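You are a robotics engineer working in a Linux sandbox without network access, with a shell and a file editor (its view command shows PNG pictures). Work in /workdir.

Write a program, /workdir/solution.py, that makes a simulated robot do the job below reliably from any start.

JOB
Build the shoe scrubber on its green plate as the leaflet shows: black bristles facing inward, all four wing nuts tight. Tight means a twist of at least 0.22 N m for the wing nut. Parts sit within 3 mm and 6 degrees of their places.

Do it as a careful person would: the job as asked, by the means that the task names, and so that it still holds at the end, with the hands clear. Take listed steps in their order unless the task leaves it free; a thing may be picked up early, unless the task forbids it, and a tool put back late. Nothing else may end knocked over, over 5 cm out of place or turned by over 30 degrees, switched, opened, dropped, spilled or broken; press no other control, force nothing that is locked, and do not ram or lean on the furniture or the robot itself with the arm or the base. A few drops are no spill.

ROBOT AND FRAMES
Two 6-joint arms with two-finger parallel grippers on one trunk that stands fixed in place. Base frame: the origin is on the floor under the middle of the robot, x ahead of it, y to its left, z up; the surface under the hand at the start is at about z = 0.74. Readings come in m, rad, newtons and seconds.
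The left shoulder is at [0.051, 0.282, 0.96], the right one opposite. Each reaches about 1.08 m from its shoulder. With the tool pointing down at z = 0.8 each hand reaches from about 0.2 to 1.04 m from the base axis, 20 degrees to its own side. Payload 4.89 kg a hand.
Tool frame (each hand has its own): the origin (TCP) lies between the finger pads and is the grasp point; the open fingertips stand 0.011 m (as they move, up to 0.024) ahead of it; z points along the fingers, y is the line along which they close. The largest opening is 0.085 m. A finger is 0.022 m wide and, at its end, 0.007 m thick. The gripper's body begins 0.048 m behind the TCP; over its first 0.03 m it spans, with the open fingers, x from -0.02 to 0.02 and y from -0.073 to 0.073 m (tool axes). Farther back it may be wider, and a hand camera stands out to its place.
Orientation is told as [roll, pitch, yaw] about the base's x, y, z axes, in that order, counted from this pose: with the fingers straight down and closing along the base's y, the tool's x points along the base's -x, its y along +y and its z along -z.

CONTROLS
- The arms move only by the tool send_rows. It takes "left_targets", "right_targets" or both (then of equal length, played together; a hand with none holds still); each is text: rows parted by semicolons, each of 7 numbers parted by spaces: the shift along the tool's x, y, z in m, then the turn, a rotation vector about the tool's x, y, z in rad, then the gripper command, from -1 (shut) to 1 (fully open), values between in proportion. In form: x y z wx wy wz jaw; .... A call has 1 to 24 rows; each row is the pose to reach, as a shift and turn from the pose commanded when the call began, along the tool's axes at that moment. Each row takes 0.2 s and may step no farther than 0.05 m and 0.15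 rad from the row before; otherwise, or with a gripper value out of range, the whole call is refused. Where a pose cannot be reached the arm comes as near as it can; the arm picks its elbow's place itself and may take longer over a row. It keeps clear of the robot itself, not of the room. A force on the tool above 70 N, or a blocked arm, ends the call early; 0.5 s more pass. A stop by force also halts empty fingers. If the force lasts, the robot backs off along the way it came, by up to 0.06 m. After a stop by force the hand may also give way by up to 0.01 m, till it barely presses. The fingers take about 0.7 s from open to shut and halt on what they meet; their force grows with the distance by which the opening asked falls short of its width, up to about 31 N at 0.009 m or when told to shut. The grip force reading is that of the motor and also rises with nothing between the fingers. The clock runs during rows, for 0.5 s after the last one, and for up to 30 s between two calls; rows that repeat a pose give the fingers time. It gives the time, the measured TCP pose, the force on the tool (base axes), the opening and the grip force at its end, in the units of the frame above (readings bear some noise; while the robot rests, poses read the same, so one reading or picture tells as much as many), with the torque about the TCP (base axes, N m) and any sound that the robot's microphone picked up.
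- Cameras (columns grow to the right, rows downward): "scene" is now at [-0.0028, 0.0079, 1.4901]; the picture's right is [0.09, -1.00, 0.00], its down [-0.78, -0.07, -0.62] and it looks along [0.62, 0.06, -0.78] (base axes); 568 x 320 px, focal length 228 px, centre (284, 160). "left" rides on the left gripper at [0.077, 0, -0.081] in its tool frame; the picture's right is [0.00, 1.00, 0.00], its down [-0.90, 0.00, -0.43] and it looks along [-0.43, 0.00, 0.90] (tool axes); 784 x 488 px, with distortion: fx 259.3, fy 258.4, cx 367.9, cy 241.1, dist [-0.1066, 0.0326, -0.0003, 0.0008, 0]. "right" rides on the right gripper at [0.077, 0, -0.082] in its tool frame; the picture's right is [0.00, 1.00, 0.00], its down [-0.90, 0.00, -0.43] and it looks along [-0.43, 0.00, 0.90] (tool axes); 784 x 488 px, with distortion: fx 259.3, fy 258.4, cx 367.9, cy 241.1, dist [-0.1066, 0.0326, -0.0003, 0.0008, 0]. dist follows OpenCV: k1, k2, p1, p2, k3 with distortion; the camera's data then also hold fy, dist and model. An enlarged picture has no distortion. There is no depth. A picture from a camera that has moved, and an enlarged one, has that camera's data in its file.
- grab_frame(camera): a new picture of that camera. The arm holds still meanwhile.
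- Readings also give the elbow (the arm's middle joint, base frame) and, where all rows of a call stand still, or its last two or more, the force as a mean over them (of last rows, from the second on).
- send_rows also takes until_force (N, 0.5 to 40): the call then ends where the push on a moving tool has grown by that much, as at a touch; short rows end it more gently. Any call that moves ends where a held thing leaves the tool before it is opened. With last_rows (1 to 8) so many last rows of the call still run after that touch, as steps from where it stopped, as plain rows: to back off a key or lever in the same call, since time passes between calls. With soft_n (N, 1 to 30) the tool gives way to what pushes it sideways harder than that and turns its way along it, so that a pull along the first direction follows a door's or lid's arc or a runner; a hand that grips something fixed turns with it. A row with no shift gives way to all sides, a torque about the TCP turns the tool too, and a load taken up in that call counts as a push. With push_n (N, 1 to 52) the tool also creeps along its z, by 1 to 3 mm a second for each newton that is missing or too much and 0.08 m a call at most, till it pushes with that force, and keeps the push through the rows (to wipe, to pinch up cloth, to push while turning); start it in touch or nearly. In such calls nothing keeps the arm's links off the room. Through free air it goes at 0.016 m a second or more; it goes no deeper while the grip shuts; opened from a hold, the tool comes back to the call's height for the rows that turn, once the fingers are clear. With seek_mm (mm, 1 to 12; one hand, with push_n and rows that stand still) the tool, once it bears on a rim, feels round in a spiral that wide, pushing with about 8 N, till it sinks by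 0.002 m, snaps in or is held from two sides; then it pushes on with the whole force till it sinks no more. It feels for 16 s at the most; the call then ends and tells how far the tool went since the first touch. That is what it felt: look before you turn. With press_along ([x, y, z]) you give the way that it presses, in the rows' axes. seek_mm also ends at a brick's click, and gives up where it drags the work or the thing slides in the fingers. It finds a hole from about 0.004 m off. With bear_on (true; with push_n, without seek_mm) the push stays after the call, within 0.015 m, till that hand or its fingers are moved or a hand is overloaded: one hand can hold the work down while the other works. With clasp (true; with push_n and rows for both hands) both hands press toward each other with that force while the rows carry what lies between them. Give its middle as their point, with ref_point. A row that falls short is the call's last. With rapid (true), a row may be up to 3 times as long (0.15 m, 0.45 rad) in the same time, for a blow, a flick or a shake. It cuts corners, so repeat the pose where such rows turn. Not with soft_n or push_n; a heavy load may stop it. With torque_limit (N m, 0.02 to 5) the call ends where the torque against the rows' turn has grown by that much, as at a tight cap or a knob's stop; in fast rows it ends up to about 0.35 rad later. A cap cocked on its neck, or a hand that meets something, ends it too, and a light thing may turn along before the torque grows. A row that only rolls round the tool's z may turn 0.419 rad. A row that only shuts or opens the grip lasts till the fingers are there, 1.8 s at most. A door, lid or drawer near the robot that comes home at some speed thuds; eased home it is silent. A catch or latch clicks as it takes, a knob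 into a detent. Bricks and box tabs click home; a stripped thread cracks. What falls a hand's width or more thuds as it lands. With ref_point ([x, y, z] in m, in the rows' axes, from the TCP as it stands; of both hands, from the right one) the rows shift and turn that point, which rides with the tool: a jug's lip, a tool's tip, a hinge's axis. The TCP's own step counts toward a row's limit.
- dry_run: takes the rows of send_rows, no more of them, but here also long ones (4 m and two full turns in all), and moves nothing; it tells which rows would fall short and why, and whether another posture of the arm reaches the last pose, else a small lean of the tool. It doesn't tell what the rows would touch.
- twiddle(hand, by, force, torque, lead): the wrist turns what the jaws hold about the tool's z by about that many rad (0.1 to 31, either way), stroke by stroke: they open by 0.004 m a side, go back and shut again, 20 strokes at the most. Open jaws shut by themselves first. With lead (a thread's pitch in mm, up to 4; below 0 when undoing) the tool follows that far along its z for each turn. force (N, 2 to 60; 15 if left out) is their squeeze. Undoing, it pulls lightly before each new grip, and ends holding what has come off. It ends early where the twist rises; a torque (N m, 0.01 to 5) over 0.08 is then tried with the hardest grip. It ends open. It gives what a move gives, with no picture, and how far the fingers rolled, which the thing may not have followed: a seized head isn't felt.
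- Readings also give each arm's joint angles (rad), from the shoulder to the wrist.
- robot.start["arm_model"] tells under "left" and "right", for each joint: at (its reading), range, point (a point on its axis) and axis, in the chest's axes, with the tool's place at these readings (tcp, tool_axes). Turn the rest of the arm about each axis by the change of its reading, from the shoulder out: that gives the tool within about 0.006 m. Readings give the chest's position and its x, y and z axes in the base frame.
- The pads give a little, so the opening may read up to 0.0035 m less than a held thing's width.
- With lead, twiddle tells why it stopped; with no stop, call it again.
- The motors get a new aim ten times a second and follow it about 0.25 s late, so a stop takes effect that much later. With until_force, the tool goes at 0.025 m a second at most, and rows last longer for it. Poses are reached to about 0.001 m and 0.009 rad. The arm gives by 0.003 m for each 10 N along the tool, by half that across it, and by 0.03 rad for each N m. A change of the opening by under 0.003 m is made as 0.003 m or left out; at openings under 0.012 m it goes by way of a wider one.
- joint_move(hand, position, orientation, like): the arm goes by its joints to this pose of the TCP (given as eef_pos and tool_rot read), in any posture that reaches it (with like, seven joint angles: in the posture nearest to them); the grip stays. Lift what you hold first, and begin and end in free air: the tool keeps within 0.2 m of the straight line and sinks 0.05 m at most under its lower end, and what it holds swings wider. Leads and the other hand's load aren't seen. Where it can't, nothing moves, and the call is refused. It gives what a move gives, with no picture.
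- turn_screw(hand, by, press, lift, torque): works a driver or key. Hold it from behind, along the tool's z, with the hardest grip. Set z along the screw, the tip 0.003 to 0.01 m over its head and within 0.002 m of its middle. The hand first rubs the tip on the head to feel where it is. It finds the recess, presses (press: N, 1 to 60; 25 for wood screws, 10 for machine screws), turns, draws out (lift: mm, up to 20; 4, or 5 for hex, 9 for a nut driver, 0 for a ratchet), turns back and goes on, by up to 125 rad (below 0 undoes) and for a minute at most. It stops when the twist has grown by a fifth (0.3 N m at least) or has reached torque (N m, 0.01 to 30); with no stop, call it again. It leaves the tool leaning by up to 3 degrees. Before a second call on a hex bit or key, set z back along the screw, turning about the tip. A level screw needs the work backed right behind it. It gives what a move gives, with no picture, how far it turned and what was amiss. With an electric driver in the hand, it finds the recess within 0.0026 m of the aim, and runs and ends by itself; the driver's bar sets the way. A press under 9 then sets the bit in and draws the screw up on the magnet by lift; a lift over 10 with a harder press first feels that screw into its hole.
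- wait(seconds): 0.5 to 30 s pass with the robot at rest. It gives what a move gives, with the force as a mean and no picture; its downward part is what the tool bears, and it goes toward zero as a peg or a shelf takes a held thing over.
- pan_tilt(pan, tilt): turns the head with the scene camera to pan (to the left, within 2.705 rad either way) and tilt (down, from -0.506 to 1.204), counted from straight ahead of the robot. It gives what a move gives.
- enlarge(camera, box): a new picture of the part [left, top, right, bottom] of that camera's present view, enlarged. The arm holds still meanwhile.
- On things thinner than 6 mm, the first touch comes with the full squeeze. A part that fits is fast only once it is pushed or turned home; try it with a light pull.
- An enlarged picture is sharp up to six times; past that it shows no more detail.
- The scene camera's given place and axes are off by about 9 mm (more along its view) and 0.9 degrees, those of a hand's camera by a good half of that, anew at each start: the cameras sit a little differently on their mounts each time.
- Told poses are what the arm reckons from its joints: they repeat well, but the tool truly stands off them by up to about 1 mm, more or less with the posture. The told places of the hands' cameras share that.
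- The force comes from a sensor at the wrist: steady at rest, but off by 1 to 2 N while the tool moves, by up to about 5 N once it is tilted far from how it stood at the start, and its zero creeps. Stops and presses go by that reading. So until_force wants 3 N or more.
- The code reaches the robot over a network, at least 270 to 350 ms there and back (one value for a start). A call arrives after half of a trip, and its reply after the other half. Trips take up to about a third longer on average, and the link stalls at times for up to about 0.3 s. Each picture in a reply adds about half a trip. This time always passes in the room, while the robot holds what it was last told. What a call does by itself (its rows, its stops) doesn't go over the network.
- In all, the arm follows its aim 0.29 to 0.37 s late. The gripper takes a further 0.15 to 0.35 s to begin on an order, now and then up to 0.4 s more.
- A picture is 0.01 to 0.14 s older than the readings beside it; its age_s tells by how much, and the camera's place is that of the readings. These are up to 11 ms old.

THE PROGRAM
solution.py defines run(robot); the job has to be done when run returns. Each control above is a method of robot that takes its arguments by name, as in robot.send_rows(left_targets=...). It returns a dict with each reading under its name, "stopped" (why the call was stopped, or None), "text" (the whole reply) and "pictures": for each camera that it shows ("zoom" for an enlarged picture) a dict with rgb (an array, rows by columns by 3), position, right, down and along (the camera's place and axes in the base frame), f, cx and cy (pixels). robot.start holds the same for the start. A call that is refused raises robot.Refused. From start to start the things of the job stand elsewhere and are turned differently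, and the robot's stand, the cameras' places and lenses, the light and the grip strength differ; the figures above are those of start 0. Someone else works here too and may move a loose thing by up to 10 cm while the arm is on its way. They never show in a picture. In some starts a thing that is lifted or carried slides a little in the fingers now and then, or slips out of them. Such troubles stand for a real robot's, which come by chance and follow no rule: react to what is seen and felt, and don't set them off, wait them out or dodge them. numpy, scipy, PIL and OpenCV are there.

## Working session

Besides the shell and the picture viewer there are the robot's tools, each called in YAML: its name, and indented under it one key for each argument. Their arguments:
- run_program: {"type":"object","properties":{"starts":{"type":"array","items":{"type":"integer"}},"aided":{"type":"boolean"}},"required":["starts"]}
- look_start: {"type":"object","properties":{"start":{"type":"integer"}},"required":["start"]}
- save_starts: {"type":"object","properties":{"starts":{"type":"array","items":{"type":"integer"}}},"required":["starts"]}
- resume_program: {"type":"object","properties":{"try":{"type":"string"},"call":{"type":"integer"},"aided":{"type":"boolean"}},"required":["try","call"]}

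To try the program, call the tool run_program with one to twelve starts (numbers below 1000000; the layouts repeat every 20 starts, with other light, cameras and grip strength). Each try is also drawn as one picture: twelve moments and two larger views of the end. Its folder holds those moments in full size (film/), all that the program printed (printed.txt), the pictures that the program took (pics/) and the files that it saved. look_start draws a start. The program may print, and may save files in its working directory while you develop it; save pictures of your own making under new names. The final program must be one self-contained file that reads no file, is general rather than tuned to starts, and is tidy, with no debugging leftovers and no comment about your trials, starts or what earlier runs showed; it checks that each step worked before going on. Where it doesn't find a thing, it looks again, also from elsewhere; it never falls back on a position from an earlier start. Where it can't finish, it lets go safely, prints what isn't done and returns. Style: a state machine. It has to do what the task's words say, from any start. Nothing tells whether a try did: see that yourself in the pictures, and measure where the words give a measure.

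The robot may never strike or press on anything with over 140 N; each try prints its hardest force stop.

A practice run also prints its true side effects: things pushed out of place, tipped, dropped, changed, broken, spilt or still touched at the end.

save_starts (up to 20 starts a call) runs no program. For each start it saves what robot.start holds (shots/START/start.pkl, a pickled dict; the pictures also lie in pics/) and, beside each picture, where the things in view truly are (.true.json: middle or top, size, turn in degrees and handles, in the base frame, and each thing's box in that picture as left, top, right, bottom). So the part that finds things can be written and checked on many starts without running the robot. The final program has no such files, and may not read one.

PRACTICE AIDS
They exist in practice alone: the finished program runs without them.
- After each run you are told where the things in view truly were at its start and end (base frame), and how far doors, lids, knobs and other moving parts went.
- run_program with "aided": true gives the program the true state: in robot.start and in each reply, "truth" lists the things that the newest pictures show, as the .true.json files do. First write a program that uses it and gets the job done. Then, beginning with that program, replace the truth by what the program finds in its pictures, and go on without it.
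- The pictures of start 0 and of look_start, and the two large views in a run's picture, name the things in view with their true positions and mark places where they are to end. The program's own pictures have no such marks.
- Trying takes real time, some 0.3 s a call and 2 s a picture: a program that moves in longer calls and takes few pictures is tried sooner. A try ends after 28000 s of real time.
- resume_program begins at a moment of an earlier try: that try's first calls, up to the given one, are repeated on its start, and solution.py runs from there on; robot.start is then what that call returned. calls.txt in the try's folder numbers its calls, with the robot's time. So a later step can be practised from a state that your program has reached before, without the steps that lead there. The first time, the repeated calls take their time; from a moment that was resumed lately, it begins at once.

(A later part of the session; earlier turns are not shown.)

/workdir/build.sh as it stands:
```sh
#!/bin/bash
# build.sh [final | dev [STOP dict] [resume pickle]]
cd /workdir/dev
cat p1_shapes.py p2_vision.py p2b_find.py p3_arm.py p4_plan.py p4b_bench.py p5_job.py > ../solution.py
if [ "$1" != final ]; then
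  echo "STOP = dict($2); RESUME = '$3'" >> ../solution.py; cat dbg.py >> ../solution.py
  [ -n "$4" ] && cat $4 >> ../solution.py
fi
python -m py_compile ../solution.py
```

```bash
cd /workdir; cat dev/p4b_bench.py dev/dbg.py
```

```text
# ---------------------------------------------------------------- getting about

HAND_BALLS = np.array([(0, 0, -0.01, 0.04), (0, 0, -0.08, 0.07), (0.08, 0, -0.1, 0.03), (0, 0, -0.19, 0.05)])
SLACKS = np.array([20, 14, 10, 7, 5]) * MM      # how much wider than a part the jaws may open
LEAST_OPENING = 0.013
SHOVE = 0.06
OVER_ALL = TABLE + (STUD_TOP + 25) * MM      # hand and load pass over everything from this height up


def upward(tool):
    """The way up that lies in the plane of the pads."""
    return unit(Z - tool[2, 1] * tool[:3, 1])


def at_height(pose, least):
    return shift(max(0, least - pose[2, 3]) * Z) @ pose


def load_of(arm):
    """Points on what the hand holds, in the tool's frame."""
    return apply(arm.in_hand, arm.held.shape.corners) if arm.held else np.zeros((0, 3))


def overhead(arm, pose):
    """The pose, raised if need be till hand and load are over all things."""
    size = round(arm.width / MM)
    lowest = apply(pose, np.vstack([*hand_points(size, size), load_of(arm)]))[:, 2].min()
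    return shift(max(0, OVER_ALL - lowest) * Z) @ pose


class Bench:
    """What is known of the things on the table, and how the arms get about over them."""

    def __init__(self, arms, room, plate):
        self.arms, self.room, self.plate = arms, room, plate
        self.things, self.shunned = [plate], []
        self.mapped = None, None

    def other(self, arm):
        return self.arms[arm is self.arms[0]]

    def terrain(self, but=None):
        things = [thing for thing in self.things if thing is not but]
        key = [thing.pose.tobytes() for thing in things]
        if key != self.mapped[0]:
            self.mapped = key, Terrain(things)
        return self.mapped[1]

    def ease(self, arm, poses):
        """The joints' room to their limits; none where hand or arm would meet the room, the studs or the other arm."""
        _, ease, links = arm.solve(poses)
        balls = np.concatenate([links, carried(poses, HAND_BALLS[:, :3])], 1)
        other = self.other(arm)
        parked = np.vstack([other.solve(other.park[None])[2][0], apply(other.park, HAND_BALLS[:, :3])])
        over_plate = np.linalg.norm(links[..., :2] - self.plate.pose[:2, 3], axis=2) < 0.22
        free = (self.room.clears(balls, np.r_[LINK_RADII, HAND_BALLS[:, 3]])
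                & np.all(links[..., 2] - LINK_RADII > TABLE + np.where(over_plate, 0.11, 0.065), 1)
                & (np.linalg.norm(balls[:, :, None] - parked, axis=3).min((1, 2)) > 0.18))
        return np.where(free, ease, -1)

    def hand_price(self, poses, width, slack, but):
        """The price of how near the fingers and the rest of the hand come to the things."""
        opening = np.clip(width + slack, LEAST_OPENING, FULL_OPENING)
        fingers, body = (self.terrain(but).headroom(carried(poses, points))
                         for points in hand_points(round(opening / MM), round(width / MM)))
        return (Terrain.PRICES[np.sum(fingers > 0.7 * MM, 0)] + 3 * np.exp(-np.abs(fingers[0]) / 0.002)
                + Terrain.PRICES[[0, 0, 0, 1, 3, 5]][np.sum(body > 0.005, 0)] + 3 * np.exp(-np.abs(body[0]) / 0.008))

    def rate(self, arm, poses, width=FULL_OPENING, but=None, slack=SLACKS[-1]):
        """A price for each tool pose: low where arm and hand have room, infinite where they can't go."""
        prices = np.full(len(poses), np.inf)
        kept = np.flatnonzero(poses[:, 2, 2] < -np.cos(1.0))
        if len(kept):
            raised = poses[kept]
            raised[:, 2, 3] = np.maximum(raised[:, 2, 3], TABLE + 0.17)
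            ease = np.minimum(self.ease(arm, poses[kept]), self.ease(arm, raised))
            kept, ease = kept[ease > 0.04], ease[ease > 0.04]
        if len(kept):
            poses = poses[kept]
            prices[kept] = (0.3 / ease + 0.2 * np.abs(arm.solve(poses)[0][:, 5]) + 3 * (1 + poses[:, 2, 2])
                            + 5 * np.abs(poses[:, 2, 1]) + 6 * np.maximum(0, -arm.side * poses[:, 1, 3])
                            + self.hand_price(poses, width, slack, but))
        return prices

    def opening_for(self, pose, width, but=None):
        """The widest opening round a part for which the neighbours leave room."""
        prices = np.array([self.hand_price(pose[None], width, slack, but)[0] for slack in SLACKS])
        best = np.argmin(np.minimum(prices, 99) + 0.035 / SLACKS)
        return np.clip(width + SLACKS[best if np.isfinite(prices[best]) else -1], LEAST_OPENING, FULL_OPENING)

    def shoves(self, arm, thing):
        """The ways to push a thing along with the fingertips: a price, and the tool's first and last pose."""
        terrain, points = self.terrain(thing), apply(thing.pose, thing.shape.edges[:, :3])
        size = round(LEAST_OPENING / MM)
        for spin in ALL_TURNS:
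            steps = np.outer(np.linspace(0, SHOVE + 0.004, 17), spin[:3, 0])
            behind = np.min((points - thing.middle) @ spin[:3, 0]) - 0.015
            end, room = thing.middle + steps[-1], terrain.headroom(points + steps[:, None])[0]
            for flip in HALF_TURNS if room.min() > min(room[0], 0) - 0.002 and self.room.holds(end) else ():
                tools = np.array([shift(thing.middle + step) @ spin @ shift(behind * X) @ flip @ DOWN for step in steps])
                tools[:, 2, 3] += 0.0015 - terrain.headroom(carried(tools, hand_points(size, size)[0]))[1].min()
                if points[:, 2].max() > tools[0, 2, 3] - fingertip(LEAST_OPENING) + 0.003:
                    yield (self.rate(arm, tools, LEAST_OPENING, thing, 0).max() + 500 * (tools[0, 2, 3] - TABLE)
                           - 400 * min(terrain.free_radius(end, self.room), 0.05), tools[0], tools[-1])

    def crossing(self, arm, stops):
        """Poses over all things from above the first stop to above the last; None if the arm can't take them."""
        def through(poses):
            return np.array([poses[0]] + [pose for a, b in zip(poses, poses[1:]) if sum(gap(a, b)) > 1e-4
                                          for pose in arm.between(a, b)])
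        floor = max(overhead(arm, frame(pose[:3, :3]))[2, 3] for pose in through(stops))
        poses = through([at_height(stop, floor) for stop in stops])
        if np.all(self.ease(arm, poses[1:]) > 0) and self.room.clears(carried(poses[1:], load_of(arm)), 0.005).all():
            return list(poses)
        return None

    def travel(self, arm, goal, alone=True):
        """Goes up, across and, by feel, down to the goal; the other arm makes way first."""
        if alone:
            self.park(self.other(arm))
        start, middle = arm.aim, (self.plate.pose[0, 3] - 0.2, 0.15 * arm.side, TABLE + 0.2)
        for stops in ([], [frame(goal[:3, :3], start[:3, 3])], [frame(start[:3, :3], goal[:3, 3])],
                      [frame(start[:3, :3], middle), frame(goal[:3, :3], middle)]):
            poses = self.crossing(arm, [start, *stops, goal])
            if poses:
                break
        else:
            raise Trouble('there is no free way for the %s arm' % arm.name)
        low = overhead(arm, goal)
        arm.follow(arm.between(start, poses[0]) + poses[1:] + arm.between(poses[-1], low))
        if low[2, 3] > goal[2, 3] + MM and arm.feel(goal, force=6):
            raise Trouble('the %s hand met something on its way down' % arm.name)

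    def park(self, arm):
        if gap(arm.pose, arm.park)[0] > 0.02:
            self.travel(arm, arm.park, alone=False)

    def view_from(self, arm, target, distance, rotation, lean):
        """Brings the hand's camera to look at a target, as nearly as asked as the arm can; tells if it could."""
        changes = grid([0, -0.15, -0.3, -0.5, 0.15], [0, 0.15, -0.15, 0.3, -0.3], [0, 0.4, -0.4], [0, 0.05])
        poses = np.array([arm.viewpoint(target, distance + back, turn((roll, pitch, 0)) @ turn(yaw * Z) @ rotation, lean)
                          for pitch, roll, yaw, back in changes])
        prices = self.rate(arm, poses) + np.abs(changes) @ (12, 14, 6, 40)
        if np.isinf(prices.min()):
            return False
        self.travel(arm, poses[prices.argmin()])
        if not arm.held and arm.opening < FULL_OPENING:
            arm.set_jaws(FULL_OPENING)
        return True

    def free_places(self, count):
        """Bare places in front of the plate, the roomiest and most central first."""
        wanted = self.plate.pose[:3, 3] * (1, 0.7, 1) - 0.23 * X
        places = wanted + grid(np.arange(-0.12, 0.1, 0.02), np.arange(-0.3, 0.31, 0.02), [0])
        merit = (np.minimum(self.terrain().free_radius(places, self.room), 0.125)
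                 - 0.15 * np.linalg.norm(places - wanted, axis=1))
        chosen = list(self.shunned)
        for _ in range(count):
            taken = sum(np.linalg.norm((places - place)[:, :2], axis=1) < 0.05 for place in chosen)
            chosen.append(places[np.argmax(merit - taken)])
        return chosen[-count:]

    def bare_under(self, shape, poses):
        """For which poses of a part there is bare table under it and round it."""
        points = carried(poses, shape.edges[::3, :3])
        points[..., 2] = TABLE + MM
        return (self.terrain().headroom(points)[-1] > 0) & (points[..., 0].min(1) > self.room.front + 0.02)


# ======================================================================= development only
import pickle, time, traceback, os, resource
LOG = open('log.txt', 'w', buffering=1)
def log(*a): print(*a, file=LOG)
def r(v, k=1000, n=1): return np.round(np.asarray(v) * k, n).tolist()
class Spy:
    def __init__(s, robot): s.r, s.n, s.truth, s.start, s.Refused, s.clock, s.pics = robot, 0, [], robot.start, robot.Refused, 0, 0
    def __getattr__(s, name):
        def call(**k):
            s.n += 1
            out = getattr(s.r, name)(**k)
            s.truth = out.get('truth') or s.truth; s.clock = out.get('clock', s.clock)
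            if name == 'send_rows':
                h = 'left' if 'left_targets' in k else 'right'
                opts = {a: b for a, b in k.items() if 'targets' not in a}
                if set(opts) - {'until_force'} or (out['stopped'] and 'as much as was asked' not in out['stopped']):
                    log('    #%d' % s.n, h[0], opts, 'pos', r(out[h + '_eef_pos']), 'F', out[h + '_ft_force'], 'T', out[h + '_torque'], 'w', r(out[h + '_width']), (out['stopped'] or '')[11:70])
                if 'seek_mm' in k: log('      ', out['text'].split('clock')[0][:300], out['text'][-200:].replace('\n', ' | '))
                snd = [l for l in out['text'].split('\n') if 'sound' in l.lower() or 'heard' in l.lower()]
                if snd: log('    #%d' % s.n, snd)
            return out
        return call
NAMES = {'red brush': 'red bottom brush', 'side brush': 'black side brush', 'sleeve': 'spacer sleeve', 'plate': 'green scrubber plate'}
def vs(kind, pose):
    c = apply(pose, SHAPES[kind].middle)
    T = [t for t in SPY.truth if t['name'] == NAMES.get(kind, kind)]
    out = 'at %s tilt %.0f' % (r(c, 1000, 0), np.degrees(np.arccos(np.clip(pose[2, 2], -1, 1))))
    if T:
        t = min(T, key=lambda t: np.linalg.norm(c - t['centre']))
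        out += ' err %s true tilt %d' % (r(c - t['centre']), t['tilt'])
    return out
def wrap(owner, name, after):
    get = (lambda: owner[name]) if isinstance(owner, dict) else (lambda: getattr(owner, name))
    f = get()
    def g(*a, **k):
        out = f(*a, **k); after(out, *a, **k); return out
    g.__name__ = f.__name__
    owner.__setitem__(name, g) if isinstance(owner, dict) else setattr(owner, name, g)
def overlay(tag, shot, items):
    im = cv2.resize(np.uint8(shot.rgb), None, fx=1, fy=1)
    for shape, pose in items:
        p, n, w, _ = outline(shape, pose, shot)
        for q, nn in zip(shot.project(p), n):
            t = np.array([nn[1], -nn[0]]) * 1.5
            cv2.line(im, tuple(np.int32((q - t) * 16)), tuple(np.int32((q + t) * 16)), (0, 255, 0), 1, cv2.LINE_AA, 4)
    cv2.imwrite('o_%04d_%s.jpg' % (SPY.n, tag), im[..., ::-1])
LAST = {}
wrap(Arm, 'shoot', lambda out, arm, *a, **k: LAST.update(shot=out))
wrap(globals(), 'calibrate', lambda out, cam, shots, plate, *a: log('  calibrate', len(shots), 'fix', r(twist(cam.fix)), r(twist(out[0])), 'misfit', r(out[1], 1000, 2)))
wrap(globals(), 'find_seam', lambda out, shot, tool: log('  seam', r((out - shot.project(apply(tool, SEAM)))[0] * shot.pixel_size(apply(tool, SEAM)), 1000, 2)))
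def _ex(out, thing, shots, known):
    log('  examine', thing.kind, 'q %.2f' % out[1], 'moved', r(gap(thing.pose, out[0])[0]), vs(thing.kind, out[0]))
    if shots: overlay('examine', shots[-1], [(thing.shape, out[0])])
wrap(globals(), 'examine', _ex)
def _se(out, kind, pose, shots, screens, doubt=None):
    if doubt is not None and (kind != 'wing nut' or out[1] > 0.6):
        log('  settle', kind, 'q %.2f' % out[1], 'moved', r((out[0] - pose)[:3, 3]), vs(kind, out[0]))
        if shots: overlay('settle', shots[-1], [(SHAPES[kind], out[0])])
wrap(globals(), 'settle', _se)
def _fit(out, shape, pose, shots, doubt, axes=None, screens=(), reaches=None):
    LAST['share'] = out[1]; LAST['best'] = max(LAST.get('best', 0), out[1])
    if shape is SHAPES['plate']:
        log('  plate share %.2f' % out[1], 'moved', r(twist(out[0] @ inverse(pose))[5:]), r((out[0] - pose)[:3, 3]), vs('plate', out[0]))
        if len(shots) == 1: overlay('plate', shots[0], [(shape, out[0])])
wrap(globals(), 'fit', _fit)
wrap(Arm, 'shoot', lambda *a, **k: LAST.update(best=0))
def _mh(out, job, arm, *a):
    log('  held', out, 'share %.2f' % LAST['best'], 'off', r(twist(arm.in_hand @ arm.grip.pose @ shift(arm.grip.point)) - np.r_[arm.grip.point, 0, 0, 0]), 'w', r(arm.width), vs(arm.held.kind, arm.pose @ arm.in_hand))
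    overlay('held', LAST['shot'], [(arm.held.shape, arm.pose @ arm.in_hand)])
wrap(Job, 'measure_held', _mh)
def _bp(out, job, thing):
    log('  plan', thing.kind, r(thing.middle, 1000, 0), 'price %.1f' % out[0], *([out[1].name, 'spare' * (out[2] not in GRIPS[thing.kind]), 'tool z', r((out[3] @ out[2].pose)[:3, 2], 1, 2), 'lean', out[4]] if len(out) > 1 else []))
wrap(Job, 'best_pick', _bp)
def _sv(out, job):
    log('  room', {k: r(v) for k, v in vars(job.bench.room).items()})
    for t in job.bench.things: log('   ', t.kind, vs(t.kind, t.pose))
wrap(Job, 'survey', _sv)
_feel = Arm.feel
def feel(arm, *goals, **k):
    a = r(twist(inverse(goals[-1]) @ arm.pose)); out = _feel(arm, *goals, **k); log('  feel from', a, 'to', r(twist(inverse(goals[-1]) @ arm.pose)), out, r(arm.force, 1)); return out
Arm.feel = feel
wrap(Arm, 'set_jaws', lambda out, arm, o: log('  jaws', r(o), r(arm.width)))
SHARED = list(SHAPES.values()) + [g for d in (GRIPS, SPARE_GRIPS) for v in d.values() for g in v]
INDEX = {id(o): k for k, o in enumerate(SHARED)}
class Out(pickle.Pickler):
    def persistent_id(s, o):
        if o is SPY: return 'robot'
        if isinstance(o, type) and globals().get(o.__name__) is o: return o.__name__
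        if isinstance(o, Terrain): return 'none'
        return INDEX.get(id(o))
class In(pickle.Unpickler):
    def persistent_load(s, k): return SPY if k == 'robot' else None if k == 'none' else globals()[k] if isinstance(k, str) else SHARED[k]
def entered(name):
    f = getattr(Job, name)
    def g(job):
        log('%s #%d t=%.0f cpu=%.0f mem=%d' % (name, SPY.n, SPY.clock, time.process_time(), resource.getrusage(0).ru_maxrss // 1024))
        if name in SAVE:
            for a in job.arms: a.reading = {k: v for k, v in a.reading.items() if k not in ('pictures', 'truth')}
            keep, job.overview = job.overview, job.overview if job.surveys == 0 else None
            for a in job.arms + [job]:
                c = a.head if a is job else a.camera
                c.lens = dict(c.lens, rgb=np.broadcast_to(np.uint8(0), c.lens['rgb'].shape[:2] + (0,)))
            Out(open('s_%04d_%s.pkl' % (SPY.n, name), 'wb')).dump(job); job.overview = keep
        if name in STOP:
            STOP[name] -= 1
            if STOP[name] < 0: raise SystemExit
        try: return f(job)
        except (Trouble, SPY.Refused) as t: log('  TROUBLE', t); raise
    g.__name__ = name; setattr(Job, name, g)
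SAVE = ('survey', 'choose', 'tighten', 'hand_over', 'insert', 'recover')
for _n in 'locate calibrate survey choose inspect shove pick carry set_down hand_over insert tighten verify recover finish'.split(): entered(_n)
def run(robot):
    global SPY
    SPY = Spy(robot)
    try:
        if RESUME:
            job = In(open(RESUME, 'rb')).load(); SPY.n = int(os.path.basename(RESUME).split('_')[1])
            if job.bench: job.bench.mapped = None, None
            first = getattr(job, RESUME.split('_', 3)[-1][:-4])
            def locate(): del job.locate; return first
            job.locate = locate
        else: job = Job(SPY)
        job.run()
    except SystemExit: pass
    except Exception: log(traceback.format_exc()); print(traceback.format_exc()[-600:])
```

```bash
cd /workdir; cat dev/p2_vision.py
```

```text
# ---------------------------------------------------------------- pictures

# Bounds of log(red / green), log(blue / green) and log(green), each counted from the table's.
COLOURS = {
    'brass': ((0.05, 0.55), (-3.0, -0.6), (-2.0, 1.0)),
    'wood': ((0.24, 0.48), (-0.6, -0.28), (-1.7, 0.5)),
    'red': ((0.3, 1.5), (-0.45, 0.1), (-3.5, -0.7)),
    'black': ((-0.11, 0.2), (-0.24, 0.15), (-3.5, -0.6)),
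    'board': ((0.1, 0.24), (-0.38, -0.13), (-0.9, 0.7)),
    'green': ((-1.0, -0.12), (-0.5, -0.1), (-1.6, 0.3)),
    'steel': ((-0.3, 0.16), (-0.23, 0.08), (-1.1, 1.0)),
    'paper': ((0.035, 0.17), (-0.17, 0.0), (0.1, 1.2)),
    'table': ((-0.06, 0.035), (-0.035, 0.06), (-0.9, 0.5)),
}


def told_pose(picture):
    u, _, v = np.linalg.svd(np.array([picture['right'], picture['down'], picture['along']]).T)
    return frame(u @ v, picture['position'])


class Camera:
    """A camera with what calibration finds: fix mends its mount, bias the frame that its place is told in."""

    def __init__(self, robot, name):
        self.robot, self.name = robot, name
        self.lens = robot.start['pictures'][name]
        self.fix, self.bias = np.eye(4), np.eye(4)
        self.table_colour = None

    def pixels(self, pose, points):
        """Where points lie in the camera's plain, distorted picture."""
        local = apply(inverse(pose), points)
        flat = local[:, :2] / np.maximum(local[:, 2:], 0.02)
        squared = np.minimum(np.sum(flat ** 2, 1, keepdims=True), 4)
        k1, k2 = self.lens.get('dist', (0, 0))[:2]
        flat = flat * (1 + k1 * squared + k2 * squared ** 2)
        return flat * (self.lens['f'], self.lens.get('fy', self.lens['f'])) + (self.lens['cx'], self.lens['cy'])

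    def enlarge(self, pose, points, margin):
        size = np.array(self.lens['rgb'].shape[1::-1], float)
        padded = (np.reshape(points, (-1, 1, 3)) + margin * np.vstack([np.eye(3), -np.eye(3)])).reshape(-1, 3)
        pixels = np.clip(self.pixels(pose @ self.fix, padded), 0, size)
        low, high = pixels.min(0), pixels.max(0)
        half = size / 2 * max(np.max((high - low) / size), 1 / 6)
        middle = np.clip((low + high) / 2, half, size - half)
        area = [int(round(v)) for v in (*(middle - half), *(middle + half))]
        return Shot(self.robot.enlarge(camera=self.name, box=area)['pictures']['zoom'], self)

    def learn_table(self, shot, plate):
        """Takes the table's colour from the bare stretch in front of the plate."""
        pixels = shot.project(plate[:3, 3] + grid(np.linspace(-0.27, -0.16, 20), np.linspace(-0.12, 0.12, 30), [0]))
        if shot.holds(pixels).sum() < 50:
            raise Trouble('the table in front of the plate is out of view')
        self.table_colour = np.median(sample(shot.rgb, pixels[None, shot.holds(pixels)])[0], 0)


class Shot:
    """An undistorted picture with the pose of its camera."""

    def __init__(self, picture, camera):
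        self.rgb = np.float32(picture['rgb'])
        self.size = np.array(self.rgb.shape[1::-1])
        self.camera, self.told = camera, told_pose(picture)
        self.f, self.centre = picture['f'], np.array([picture['cx'], picture['cy']]) - 0.5
        self.screens = []

    @property
    def pose(self):
        return self.camera.bias @ self.told @ self.camera.fix

    def project(self, points):
        pose = self.pose
        local = (points - pose[:3, 3]) @ pose[:3, :3]
        return self.f * local[..., :2] / np.maximum(local[..., 2:], 1e-3) + self.centre

    def on_level(self, pixels, z):
        """The points at height z that these pixels show."""
        pose = self.pose
        rays = np.c_[(pixels - self.centre) / self.f, np.ones(len(pixels))] @ pose[:3, :3].T
        return pose[:3, 3] + rays * ((z - pose[2, 3]) / np.minimum(rays[:, 2:], -1e-3))

    def pixel_size(self, point):
        return np.linalg.norm(point - self.told[:3, 3], axis=-1) / self.f

    @property
    def table_pixel(self):
        return (self.told[2, 3] - TABLE) / self.f

    @cached_property
    def tones(self):
        return np.log(cv2.GaussianBlur(self.rgb, (0, 0), 0.8) + 20)

    @cached_property
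    def grain(self):
        """The least step in tone that counts as an edge."""
        steps = np.linalg.norm(self.tones[::3, 2:] - self.tones[::3, :-2], axis=2)
        return max(0.04, 3.5 * np.median(steps))

    @cached_property
    def masks(self):
        """For each material, where the picture has its colour."""
        red, green, blue = np.log((cv2.GaussianBlur(self.rgb, (0, 0), 1.0) + 8)
                                  / (self.camera.table_colour + 8)).transpose(2, 0, 1)
        hues = np.dstack([red - green, blue - green, green])
        table = cv2.inRange(hues, *np.transpose(COLOURS['table'])) > 0
        if table.mean() > 0.05:
            hues[..., 2] -= np.percentile(green[table], 70)
        masks = {name: cv2.inRange(hues, *np.transpose(bounds)) // 255 for name, bounds in COLOURS.items()}
        near_brass = cv2.distanceTransform(1 - masks['brass'], cv2.DIST_L2, 3) < 0.01 / self.table_pixel
        masks['brass'] |= near_brass & ((self.rgb[..., :2].min(2) > 238) | (hues[..., 1] < -0.5))
        return masks

    @cached_property
    def ridges(self):
        """For eight directions, how near each pixel is to an edge that faces that way."""
        dx, dy = (np.int16(250 * cv2.Sobel(self.tones, cv2.CV_32F, *order)) for order in ((1, 0), (0, 1)))
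        edges = cv2.Canny(dx, dy, 350 * self.grain, 700 * self.grain, L2gradient=True) > 0
        dx, dy = np.float32(dx), np.float32(dy)
        facing = np.arctan2(np.sum(2 * dx * dy, 2), np.sum(dx ** 2 - dy ** 2, 2))
        slack = max(2.0, 1.2 * MM / self.table_pixel)
        away = [cv2.distanceTransform(np.uint8(~edges | (np.cos(facing - k * PI / 4) < 0.75)), cv2.DIST_L2, 3)
                for k in range(8)]
        return np.float16(np.exp(-np.square(np.minimum(away, 50) / slack)))

    def holds(self, pixels, border=3):
        return np.all((pixels >= border) & (pixels < self.size - 1 - border), -1)

    def sees(self, points, screens=()):
        """Which points are in the picture and not behind the hand or the given things."""
        seen = self.holds(self.project(points))
        for shape, pose in (*self.screens, *screens):
            back = inverse(pose)
            seen[seen] = ~shape.hides(apply(back, points[seen]), apply(back, self.pose[:3, 3]))
        return seen


def sample(image, pixels):
    pixels = np.float32(pixels)
    return cv2.remap(image, pixels[..., 0], pixels[..., 1], cv2.INTER_LINEAR, borderMode=cv2.BORDER_REPLICATE)


def green_patch(shot, z):
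    """Middle, sides and turn of the largest green area, taken to lie at height z."""
    red, green, blue = cv2.GaussianBlur(shot.rgb, (0, 0), 1.5).transpose(2, 0, 1) + 4
    mask = np.uint8((green > 1.25 * red) & (green > 1.08 * blue))
    outlines = cv2.findContours(cv2.morphologyEx(mask, cv2.MORPH_OPEN, np.ones((3, 3))),
                                cv2.RETR_EXTERNAL, cv2.CHAIN_APPROX_NONE)[0]
    if not outlines:
        return None
    points = shot.on_level(max(outlines, key=cv2.contourArea)[:, 0], z)
    middle, sides, angle = cv2.minAreaRect(np.float32(points[:, :2]))
    return np.array(middle), np.array(sides), np.radians(angle)


def disc_response(shot, centre, radius, reach, step):
    """How much like a bright level disc the places round the centre look."""
    count = round((reach + 2 * radius) / step)
    axis = np.arange(-count, count + 1) * step
    points = centre + np.stack([*np.meshgrid(axis, axis), np.zeros((len(axis),) * 2)], -1)
    patch = sample(shot.rgb[..., 0], shot.project(points))
    inner = axis[np.abs(axis) < 1.7 * radius]
    depth = radius - np.hypot(*np.meshgrid(inner, inner))
    kernel = depth * np.exp(-(depth / max(0.0005, 2 * step)) ** 2)
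    kernel = np.where(kernel > 0, kernel / kernel[kernel > 0].sum(), -kernel / kernel[kernel < 0].sum())
    keep = np.abs(axis) <= reach
    return cv2.filter2D(patch, -1, np.float32(kernel))[keep][:, keep], points[keep][:, keep] - centre


MARKS = np.array([(x, y, PIN_TOP) for x, y in PINS] + [(x, y, STUD_TOP) for x, y in STUDS]) * MM
SEAM = np.array([0.01, 0, 0.004])       # between the shut fingers, on the camera's side (tool frame)
MARK_RADII = [2.8 * MM] * len(PINS) + [3 * MM] * len(STUDS)


def find_marks(shot, plate, reach):
    """Pixels of the tops of pins and studs, as (index, pixel, contrast)."""
    marks = apply(plate, MARKS)
    seen = np.flatnonzero(shot.sees(marks))
    if reach > 0.003:
        seen = seen[seen < len(PINS)]
        if len(seen) < 4:
            return []
        answers = [disc_response(shot, marks[k], MARK_RADII[k], reach, 0.0005) for k in seen]
        total = sum(cv2.dilate(np.sqrt(np.maximum(r, 0)), np.ones((7, 7))) for r, _ in answers)
        total = cv2.blur(total, (7, 7))
        marks = marks + answers[0][1].reshape(-1, 3)[total.argmax()]
    found = []
    for k in seen:
        response, offsets = disc_response(shot, marks[k], MARK_RADII[k], min(reach, 0.003), 0.0001)
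        found.append((k, shot.project(marks[k] + offsets.reshape(-1, 3)[response.argmax()]), response.max()))
    return found


def rough_plate(shot):
    """The plate's pose in one picture of an uncalibrated camera; its pins tell which way it lies."""
    patch = green_patch(shot, TABLE + PLATE_TOP * MM)
    if not patch:
        raise Trouble('the plate is not under the hand')
    poses = [shift(*patch[0], TABLE) @ turn((patch[2] + yaw) * Z) for yaw in (0, PI / 2)]
    return max(poses, key=lambda pose: sum(contrast for _, _, contrast in find_marks(shot, pose, 0.02)))


def find_seam(shot, tool):
    """The pixel between the shut fingers, found where their picture mirrors itself best."""
    step = 0.05 * MM
    points = SEAM + grid([0], np.arange(-180, 181) * step, np.linspace(-0.008, 0.008, 17))
    slope = np.diff(sample(shot.tones, shot.project(apply(tool, points)).reshape(-1, 17, 2)).mean((1, 2)))
    match = -np.convolve(slope, slope)[len(slope) - 101:len(slope) + 100]
    return shot.project(apply(tool, SEAM + (match.argmax() - 100) * step / 2 * Y))


def calibrate(camera, shots, plate, fingers, tool):
    """Finds the camera's true place from views of the plate and one of the shut fingers, taken at the pose tool.

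    Returns the plate's pose and the misfit.
    """
    start, six, misfit = plate, twist(camera.fix), np.inf
    guess = np.zeros(4)

    def plate_at(v):
        return shift(v[:3]) @ start @ turn(v[3] * Z)
    for reach in (0.02, 0.002, 0.001):
        found = [find_marks(shot, plate, reach) for shot in shots]
        if min(map(len, found)) < 4:
            return plate, np.inf
        seam = find_seam(fingers, tool)

        def residuals(v):
            camera.fix = untwist(v[:6])
            marks, errors = apply(plate_at(v[6:]), MARKS), [v[:3] / 0.05, v[3:6] / 0.1]
            errors.append([(fingers.project(apply(tool, SEAM)) - seam)[0] * (reach < 0.01)])
            for shot, hits in zip(shots, found):
                points = marks[[k for k, _, _ in hits]]
                scale = np.linalg.norm(points - shot.told[:3, 3], axis=1, keepdims=True) / shot.f / MM
                errors.append(((shot.project(points) - [pixel for _, pixel, _ in hits]) * scale).ravel())
            return np.concatenate(errors)
        result = least_squares(residuals, np.r_[six, guess], loss='soft_l1', f_scale=0.3, x_scale=MM)
        six, guess = result.x[:6], result.x[6:]
        plate, misfit = plate_at(guess), np.percentile(np.abs(residuals(result.x)[6:]), 80) * MM
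    return plate, misfit


# ---------------------------------------------------------------- fitting shapes to pictures

def outline(shape, pose, shot, screens=()):
    """The edge points of a shape that a picture shows, their normals in it, weights, and which run lengthwise."""
    eye, edges = apply(inverse(pose), shot.pose[:3, 3]), shape.edges
    view = unit(eye - edges[:, :3])
    a, b = np.sum(view * edges[:, 6:9], 1), np.sum(view * edges[:, 9:12], 1)
    keep = np.where(edges[:, 12] > 0, a * b < 0, np.maximum(a, b) > 0.03)
    keep[keep] = shot.sees(apply(pose, edges[keep, :3]), screens)
    keep[keep] = ~shape.hides(edges[keep, :3], eye)
    edges, crease = edges[keep], (np.minimum(a, b) > 0)[keep]
    points = apply(pose, edges[:, :3])
    along = shot.project(points + 0.1 * MM * edges[:, 3:6] @ pose[:3, :3].T) - shot.project(points)
    length = np.linalg.norm(along, axis=1) * shot.pixel_size(points) / (0.1 * MM)
    weights = edges[:, 13] * np.minimum(length, 1) * np.where(crease, 0.6, 1)
    return points, unit(along[:, ::-1] * (1, -1)), weights, np.abs(edges[:, 3]) > 0.99


def nearest_edges(shot, points, normals, reach):
    """How far (m) along the normals the likeliest edges lie, and how clear they are (0 to 1)."""
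    size = shot.pixel_size(points)
    spread = np.maximum(reach / size, 1.0)[:, None]
    steps = np.linspace(-2.5, 2.5, int(np.clip(10 * np.median(spread), 11, 61)) | 1)
    line = shot.project(points)[:, None] + (spread * steps)[..., None] * normals[:, None]
    across, beside = normals[:, None], normals[:, None, ::-1] * (1.2, -1.2)
    slope = np.linalg.norm(sum(sample(shot.tones, line + across + k * beside)
                               - sample(shot.tones, line - across + k * beside) for k in (-1, 0, 1)), axis=2) / 3
    left, middle, right = slope[:, :-2], slope[:, 1:-1], slope[:, 2:]
    clear = (middle >= left) * (middle > right) * np.clip(middle / shot.grain - 0.5, 0, None)
    rows = np.arange(len(points))
    best = np.argmax(np.minimum(clear, 12) ** 0.5 * np.exp(-steps[1:-1] ** 2 / 2), 1)
    left, middle, right = left[rows, best], middle[rows, best], right[rows, best]
    fine = np.clip((right - left) / np.maximum(4 * middle - 2 * left - 2 * right, 1e-6), -0.5, 0.5)
    return (steps[best + 1] + fine * (steps[1] - steps[0])) * spread[:, 0] * size, np.minimum(clear[rows, best], 1)


def fit(shape, pose, shots, doubt, axes=None, screens=(), reaches=(2.5, 2, 1.5, 1, 0.7, 0.5, 0.4)):
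    """Moves a shape till its edges lie on those in the pictures, which may disagree a little.

    doubt gives the six expected errors of the pose along and about the axes (level ones if left out).
    Returns the pose and the share of the visible edges that the pictures bear out.
    """
    axes = shift(apply(pose, shape.middle)) if axes is None else axes
    local, back, share = inverse(axes) @ pose, inverse(axes), 0.0
    slack = [0.002 * np.linalg.norm(axes[:3, 3] - shot.told[:3, 3]) * (len(shots) > 1) + 1e-6 for shot in shots]
    prior = np.diag(1 / np.square(np.r_[doubt, np.repeat(slack, 3)]))
    state = np.zeros(len(prior))
    for reach in np.array(reaches) * MM:
        normal, pull, met, shown = prior.copy(), -prior @ state, np.zeros(2), np.zeros(2)
        for k, shot in enumerate(shots):
            own = np.r_[0:6, 6 + 3 * k:9 + 3 * k]
            points, normals, weights, lengthwise = outline(shape, shift(state[own[6:]]) @ pose, shot, screens)
            if len(points) < 5:
                continue
            errors, clear = nearest_edges(shot, points, normals, reach)
            ways, rays, along = normals @ shot.pose[:3, :2].T, points - shot.pose[:3, 3], shot.pose[:3, 2]
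            ways = unit(ways - np.outer(np.sum(ways * rays, 1) / (rays @ along), along))
            turned = ways @ axes[:3, :3]
            rates = np.c_[turned, np.cross(apply(back, points) - state[:3], turned), ways]
            noise = np.maximum(reach, 0.8 * shot.pixel_size(points))
            trust = weights * clear / (1 + (errors / noise) ** 2) ** 2 / noise ** 2 / 4
            normal[np.ix_(own, own)] += rates.T @ (rates * trust[:, None])
            pull[own] += rates.T @ (errors * trust)
            met += np.bincount(lengthwise, weights * clear * (np.abs(errors) < 1.8 * noise), 2)
            shown += np.bincount(lengthwise, weights, 2)
        state += np.linalg.solve(normal, pull)
        pose = axes @ untwist(state[:6]) @ local
        share = min(met.sum() / (shown.sum() + 1), met[0] / (shown[0] + 1) + 0.1)
    return pose, share


def surface(shape, pose, shot, screens=()):
    """The points of a shape's faces that a picture shows, with their materials."""
    eye, faces = apply(inverse(pose), shot.pose[:3, 3]), shape.faces
    keep = np.sum(unit(eye - faces[:, :3]) * faces[:, 3:], 1) > 0.3
    keep[keep] = ~shape.hides(faces[keep, :3], eye)
    keep[keep] = shot.sees(apply(pose, faces[keep, :3]), screens)
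    return apply(pose, faces[keep, :3]), shape.colours[keep]


def look_up(shot, image, points, *layer):
    """The image's values where the points appear; nothing outside the picture."""
    pixels = shot.project(points)
    columns, rows = np.moveaxis(np.clip(pixels + 0.5, 0, shot.size - 1).astype(int), -1, 0)
    return image[(*layer, rows, columns)] * shot.holds(pixels, 0)


def likeness(shape, pose, shots, screens=()):
    """The share of a shape's visible surface that has the right colour, and the number of points tried."""
    right = tried = 0
    for shot in shots:
        points, colours = surface(shape, pose, shot, screens)
        right += sum(look_up(shot, shot.masks[name], points[colours == name]).sum() for name in set(colours))
        tried += len(points)
    return right / max(tried, 1), tried


def search(shape, poses, shifts, shot, count):
    """The best few of the poses, each at its best shift, by edges and colours in one picture."""
    found = []
    for pose in poses:
        points, normals, weights, _ = outline(shape, pose, shot)
        faces, colours = surface(shape, pose, shot)
        if weights.sum() < 10 or len(faces) < 5:
            continue
        some = np.searchsorted(np.cumsum(weights), (np.arange(110) + 0.5) / 110 * weights.sum())
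        facing = np.round(np.arctan2(normals[some, 1], normals[some, 0]) * 8 / PI).astype(int) % 8
        score = look_up(shot, shot.ridges, points[some] + shifts[:, None], facing).mean(1, np.float32)
        faces, colours = faces[::len(faces) // 50 + 1], colours[::len(faces) // 50 + 1]
        tint = sum(look_up(shot, shot.masks[name], faces[colours == name] + shifts[:, None]).sum(1)
                   for name in set(colours)) / len(faces)
        score *= tint
        found.append((score.max(), shift(shifts[score.argmax()]) @ pose))
    return sorted(found, key=lambda pair: -pair[0])[:count]
```

```bash
cd /workdir; cat dev/p2b_find.py dev/replay.py
```

```text
# ---------------------------------------------------------------- finding things

class Thing:
    def __init__(self, kind, pose):
        self.kind, self.shape, self.pose = kind, SHAPES[kind], pose
        self.failures, self.doubted = 0, False

    @property
    def middle(self):
        return apply(self.pose, self.shape.middle)

    @property
    def corners(self):
        return apply(self.pose, self.shape.corners)


def screens_of(things, but=None):
    return [(thing.shape, thing.pose) for thing in things if thing is not but and thing.kind != 'tray']


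def top_of(things, places):
    """The height of the table or of the highest of the things at each place."""
    tops = np.full(len(places), TABLE)
    for thing in things:
        for prism in thing.shape.prisms:
            corners = apply(thing.pose, np.vstack([prism.low, prism.high]))[:, :2]
            near = np.all((places[:, :2] > corners.min(0)) & (places[:, :2] < corners.max(0)), 1)
            enter, leave = prism.span(apply(inverse(thing.pose), places[near] * (1, 1, 0)), thing.pose[2:3, :3])
            tops[near] = np.maximum(tops[near], np.where(enter < leave, leave, 0))
    return tops


# The ways a part can lie, as turns from upright. A nut on its side mostly rolls till a wing touches down.
NUT_ROLLS = (0.307, -0.307)
RESTS = {
    'red brush': [turn(a * PI / 2 * X) for a in range(4)],
    'side brush': [turn(a * PI / 2 * X) for a in range(4)],
    'scraper bar': [turn(a * X) for a in (0, 1.83, -1.83)],
    'sleeve': [turn(a * PI / 2 * X) for a in range(2)],
    'wing nut': [np.eye(4), *(turn(PI / 2 * X) @ turn(a * Z) for a in (*NUT_ROLLS, 0)), turn(2.15 * X), turn(PI * X)],
}
TELLTALES = {'side brush': 'black', 'red brush': 'red', 'wing nut': 'brass', 'sleeve': 'black', 'scraper bar': 'steel'}
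SMALL = ('sleeve', 'wing nut')


def resting(kind, rotation, place, level):
    """The pose of a thing, turned so, that touches a level with its middle over the place."""
    shape = SHAPES[kind]
    pose = rotation @ shift(-shape.middle)
    return shift(*place[:2], level - apply(pose, shape.corners)[:, 2].min()) @ pose


def rested(kind, pose):
    """The same pose, levelled where it is within the pictures' error of a way to rest."""
    middle = SHAPES[kind].middle
    if kind == 'sleeve':
        pose = pose @ about(middle, PI * X * (pose[2, 2] < 0))
        pose = pose @ turn(-np.arctan2(pose[2, 0], pose[2, 1]) * Z * (pose[2, 2] < 0.9))
    for rest in RESTS[kind]:
        for up in (rest[2, :3], rest[2, :3] * (1, -1, 1)):
            if up @ pose[2, :3] > np.cos(0.035 if kind == 'scraper bar' else 0.06):
                return pose @ about(middle, np.cross(up, pose[2, :3]))
    return pose


def covered(shot, screens, grow):
    """The pixels that the hand and the known things take up."""
    mask = np.zeros(shot.rgb.shape[:2], np.uint8)
    for shape, pose in (*shot.screens, *screens):
        for prism in shape.prisms:
            pixels = np.clip(shot.project(apply(pose, np.vstack([prism.low, prism.high]))), -9000, 9000)
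            cv2.fillConvexPoly(mask, cv2.convexHull(np.int32(pixels + 0.5)), 1)
    return cv2.dilate(mask, np.ones((2 * grow + 1,) * 2, np.uint8)) > 0


def blobs(kind, shot, masks, known):
    """Where patches of a kind's colour lie outside the masking things: place, direction and room for search."""
    shape, size = SHAPES[kind], shot.table_pixel
    mask = shot.masks[TELLTALES[kind]] & ~covered(shot, screens_of(masks), round(2.5 * MM / size))
    width = round((2 if kind == 'wing nut' else 7) * MM / size) | 1
    mask = cv2.morphologyEx(mask, cv2.MORPH_CLOSE, np.ones((5, 5)))
    mask = cv2.morphologyEx(mask, cv2.MORPH_OPEN, np.ones((width, width)))
    least, most = {'wing nut': (80, 3000), 'sleeve': (120, 4000)}.get(kind, (1400, 20000))
    count, labels, stats, _ = cv2.connectedComponentsWithStats(mask)
    for k in range(1, count):
        if least < stats[k, 4] * (size / MM) ** 2 < most:
            pixels = np.argwhere(labels == k)[:, ::-1]
            ray = shot.on_level(np.tile(pixels.mean(0), (45, 1)), TABLE + np.arange(88, -1, -2)[:, None] * MM)
            level = ray[np.argmax(ray[:, 2] < top_of(known, ray) + MM), 2]
            points = shot.on_level(pixels, level + min(shape.middle[2], 0.02))
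            spreads, axes = np.linalg.eigh(np.cov(points[:, :2].T))
            yield points.mean(0), np.arctan2(axes[1, 1], axes[0, 1]), np.sqrt(12 * spreads[::-1])


def streaks(shot, known):
    """Long straight edges beside grey that no known thing explains, told as blobs tells its patches."""
    busy = covered(shot, screens_of(known), 3)
    for tray in (thing for thing in known if thing.kind == 'tray'):
        rim = np.int32(shot.project(apply(tray.pose, tray.shape.prisms[0].high)))
        busy |= cv2.polylines(np.zeros(busy.shape, np.uint8), [np.clip(rim, -9000, 9000)], True, 1, 7) > 0
    grey = np.uint8(np.clip(128 + 250 * (shot.tones[..., 2] - np.median(shot.tones[..., 2])) / 2, 0, 255))
    lines = cv2.createLineSegmentDetector().detect(grey)[0]
    plain = cv2.dilate(shot.masks['steel'] & ~shot.masks['table'], np.ones((5, 5)))
    for ends in () if lines is None else lines.reshape(-1, 2, 2):
        a, b = shot.on_level(ends, TABLE + 0.012)
        along = np.linspace(a, b, 20)
        if (0.04 < np.linalg.norm(b - a) < 0.225 and look_up(shot, busy, along).mean() < 0.4
                and look_up(shot, plain, along).mean() > 0.5):
            yield (a + b) / 2, np.arctan2(*(b - a)[1::-1]), np.array([np.linalg.norm(b - a), 0])


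def settle(kind, pose, shots, screens, doubt=(0.004,) * 3 + (0.1,) * 3):
    """Fits a thing from a rough pose; returns its pose and how well the pictures bear it out (0 to 1)."""
    pose, share = fit(SHAPES[kind], pose, shots, doubt, screens=screens)
    return pose, share * likeness(SHAPES[kind], pose, shots, screens)[0]


def still_there(thing, shots, others):
    """Whether the pictures show a thing where it was, or do not show that place."""
    pose, quality = settle(thing.kind, thing.pose, shots, screens_of(others))
    if quality > 0.55:
        thing.pose = rested(thing.kind, pose)
    return quality > 0.55 or likeness(thing.shape, thing.pose, shots, screens_of(others))[1] < 10


def identify(kind, clue, shots, known):
    """The likeliest pose of a thing of this kind at a clue, and how well the pictures bear it out."""
    place, way, (length, breadth) = clue
    shape, screens = SHAPES[kind], screens_of(known)
    if kind in SMALL:
        yaws = np.arange(0, PI if kind == 'sleeve' else 2 * PI, PI / 12)
        reach = [np.arange(-r, r, 0.0015) for r in (max(0.009, v / 2 - 0.005) for v in (length, breadth))]
    else:
        yaws = way + (np.array([0, -0.025, 0.025]) if kind == 'scraper bar' else
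                      np.array([0, -0.05, 0.05, -0.1, 0.1]) if length > 2.2 * breadth else np.arange(0, PI, 0.06))
        along = (0.23 - length) / 2 if kind == 'scraper bar' else 0.012 + abs(length - 0.135) / 2
        reach = [np.arange(-along, along, 0.0025), np.arange(-0.027, 0.027, 0.0015)]
    shifts = apply(turn(way * Z), grid(*reach, [0]))
    ends = place + np.outer([-1, 1], [np.cos(way), np.sin(way), 0]) * shape.radius
    shots = [shot for shot in shots if shot.sees(np.linspace(*ends, 5)).sum() > 1]
    if not shots:
        return None, 0
    best = max(shots, key=lambda shot: shot.sees(np.linspace(*ends, 9)).sum()
               - np.linalg.norm((place - shot.told[:3, 3])[:2]))
    levels, counts = np.unique(top_of(known, place + shifts).round(3), return_counts=True)
    levels = levels[np.argsort(-counts)[:2]]
    poses = [resting(kind, turn(yaw * Z) @ rest, place, level) for level in levels
             for k, rest in enumerate(RESTS[kind]) for yaw in (yaws[:1] if (kind, k) == ('sleeve', 0) else yaws)]
    tries = [settle(kind, pose, shots, screens) for score, pose in search(shape, poses, shifts, best, 4) if score > 0.2]
    return max(tries, key=lambda pair: pair[1], default=(None, 0))


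def examine(thing, shots, known):
    """A roughly known thing's pose from close views, and how well they bear it out."""
    kind, middle = thing.kind, thing.shape.middle
    size = {'scraper bar': (0.21, 0), 'sleeve': (0, 0), 'wing nut': (0, 0)}.get(kind, (0.135, 0))
    tries = [settle(kind, thing.pose @ about(middle, roll * X), shots, screens_of(known)) for roll in (0, 0.17, -0.17)]
    tries.append(identify(kind, (thing.middle, np.arctan2(*thing.pose[1::-1, 0]), size), shots, known))
    tries = [(rested(kind, pose), quality) for pose, quality in tries if quality > 0]
    return max(tries, key=lambda pair: pair[1] + 0.04 * (pair[0][2, 2] > 0.9999), default=(thing.pose, 0))


MAP_X, MAP_Y = np.arange(0.1, 1.3, 0.004), np.arange(-0.8, 0.85, 0.004)


def top_view(shots, colours, level):
    """For each colour, a map of the level: 1 where the sharpest pictures show it, nan where none looks."""
    places, votes, total = grid(MAP_X, MAP_Y, [level]), 0, 0
    for shot in shots:
        weight = look_up(shot, ~covered(shot, (), 4), places) / shot.table_pixel ** 2
        votes = votes + weight * np.array([look_up(shot, shot.masks[name], places) for name in colours])
        total = total + weight
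    return (votes / np.where(total > 0, total, np.nan)).reshape(len(colours), len(MAP_X), -1)


def find_boards(kind, shots, screens=()):
    """The plates or trays that the pictures show as large patches of their colour."""
    shape, found = SHAPES[kind], []
    mask = np.uint8(top_view(shots, [shape.prisms[0].colour], TABLE + 0.009)[0] > 0.45)
    mask = cv2.morphologyEx(cv2.morphologyEx(mask, cv2.MORPH_OPEN, np.ones((2, 2))), cv2.MORPH_CLOSE, np.ones((7, 7)))
    for contour in cv2.findContours(mask, cv2.RETR_EXTERNAL, cv2.CHAIN_APPROX_SIMPLE)[0]:
        middle, sides, angle = cv2.minAreaRect(np.float32([(MAP_X[i], MAP_Y[j]) for j, i in contour[:, 0]]))
        if min(sides) < 0.18 or max(sides) > 0.36:
            continue
        tries = []
        for yaw, size in ((np.radians(angle), sides), (np.radians(angle + 90), sides[::-1])):
            if kind == 'plate' or abs(np.cos(yaw)) > 0.7:
                rough = shift(*middle, TABLE) @ turn(((yaw + PI / 2) % PI - PI / 2) * Z)
                excess = np.array(size) / 2 - shape.corners.max(0)[:2]
                tries += [fit(shape, rough @ shift(corner), shots, (0.01, 0.01, 2e-4, 1e-3, 1e-3, 0.05),
                              screens=screens, reaches=(8, 6, 4, 2.5, 1.5, 1, 0.7))
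                          for corner in grid(*[(-v, v) if abs(v) > 0.005 else (0,) for v in excess], [0])]
        pose, share = max(tries, key=lambda pair: pair[1])
        if share > 0.35:
            found.append(Thing(kind, pose))
    return found


def overlaps(thing, others):
    """Whether a thing would take up the same room as one of the others."""
    points = apply(thing.pose, thing.shape.faces[:, :3])
    return any(other.shape.contains(apply(inverse(other.pose), points), 0.002).mean() > 0.25 for other in others
               if other.kind != 'tray' and np.linalg.norm(other.middle - thing.middle) < other.shape.radius + 0.02)


def find(kind, shots, known, allowed, most):
    """Up to so many further things of a kind, in places that are allowed; at last also on top of other things."""
    found, tried, guesses = [], [], []
    for everywhere, least in ((False, 0.7), (False, 0.7), (False, 0.7), (True, 0.7), (True, 0.55)):
        masks = [thing for thing in known + found
                 if not everywhere or thing.kind == 'tray' or TELLTALES.get(thing.kind) == TELLTALES[kind]]
        clues = [clue for shot in shots for clue in (streaks(shot, masks) if kind == 'scraper bar'
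                                                     else blobs(kind, shot, masks, known)) if allowed(clue[0])]
        for clue in sorted(clues, key=lambda clue: -clue[2][0]):
            if (any(np.linalg.norm(clue[0] - place) < 0.006 for place in tried)
                    or any(thing.shape.contains(apply(inverse(thing.pose), [clue[0]]), 0.012)[0]
                           for quality, thing in guesses if quality > 0.7 and thing not in found)):
                continue
            tried.append(clue[0])
            pose, quality = identify(kind, clue, shots, known + found)
            if quality > 0.55:
                guesses.append((quality, Thing(kind, rested(kind, pose))))
        for quality, thing in sorted(guesses, key=lambda pair: -pair[0]):
            if len(found) < most and quality > least and not overlaps(thing, known + found):
                found.append(thing)
        if len(found) == most:
            break
    return found


def find_on_posts(seat, plate, shots, known):
    """A part that has slid down over the seat's pins or studs by itself, in a list; else an empty one."""
    shape, poses = SHAPES[seat.kind], seat.poses(plate)[:12 if seat.kind == 'wing nut' else 1]
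    heights = np.outer(np.arange(0, seat.drop, 0.002), Z)
    tries = [settle(seat.kind, pose, shots, screens_of(known))
             for shot in shots for score, pose in search(shape, poses, heights, shot, 1) if score > 0.3]
    pose, quality = max(tries, key=lambda pair: pair[1], default=(None, 0))
    return [Thing(seat.kind, pose)] if quality > 0.55 and not overlaps(Thing(seat.kind, pose), known[1:]) else []
"""Offline access to the pictures and pickles of a dev run."""
import glob, json, pickle, os, re, numpy as np, cv2, data
PARTS = 'p1_shapes p2_vision p2b_find p3_arm p4_plan p4b_bench p5_job'.split()
M = data.module(*PARTS)
SHARED = list(M.SHAPES.values()) + [g for d in (M.GRIPS, M.SPARE_GRIPS) for v in d.values() for g in v]
class In(pickle.Unpickler):
    def persistent_load(s, k): return None if k in ('robot', 'none') else getattr(M, k) if isinstance(k, str) else SHARED[k]
class Run:
    def __init__(s, name):
        s.dir = '/workdir/runs/' + name
        calls = [l.split() for l in open(s.dir + '/calls.txt')]
        nums = [int(c[0]) for c in calls if c[3] in ('enlarge', 'grab_frame')]
        files = [f for f in sorted(glob.glob(s.dir + '/pics/*.png'), key=lambda f: int(os.path.basename(f).split('_')[0])) if not os.path.basename(f).startswith('000')]
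        s.pics = dict(zip(nums[-len(files):], files))
        s.pickles = {int(os.path.basename(f).split('_')[1]): f for f in sorted(glob.glob(s.dir + '/s_*.pkl'))}
    def tagged(s, tag): return [int(os.path.basename(f).split('_')[1]) for f in sorted(glob.glob(s.dir + '/o_*_%s.jpg' % tag))]
    def job(s, n, name=None):
        f = s.pickles[max(k for k, f in s.pickles.items() if k <= n and (name is None or name in f))]
        job = In(open(f, 'rb')).load()
        if job.bench: job.bench.mapped = None, None
        return job
    def shot(s, n, arm, width=None):
        p = json.load(open(s.pics[n][:-3] + 'json')); p['rgb'] = cv2.imread(s.pics[n])[..., ::-1]
        shot = M.Shot(p, arm.camera)
        shot.tool = arm.camera.bias @ shot.told @ M.inverse(arm.mount)
        if width is not None: shot.screens = [(M.gripper_outline(round(width * 1000)), shot.tool)]
        return shot
r = lambda v, k=1000, n=1: np.round(np.asarray(v) * k, n).tolist()
```

```bash
cd /workdir; ./build.sh dev "recover=12"; df -h /workdir | tail -1; du -sh runs
```

```text
/dev/vda        252G  4.1G   78G   5% /
2.5G	runs
```

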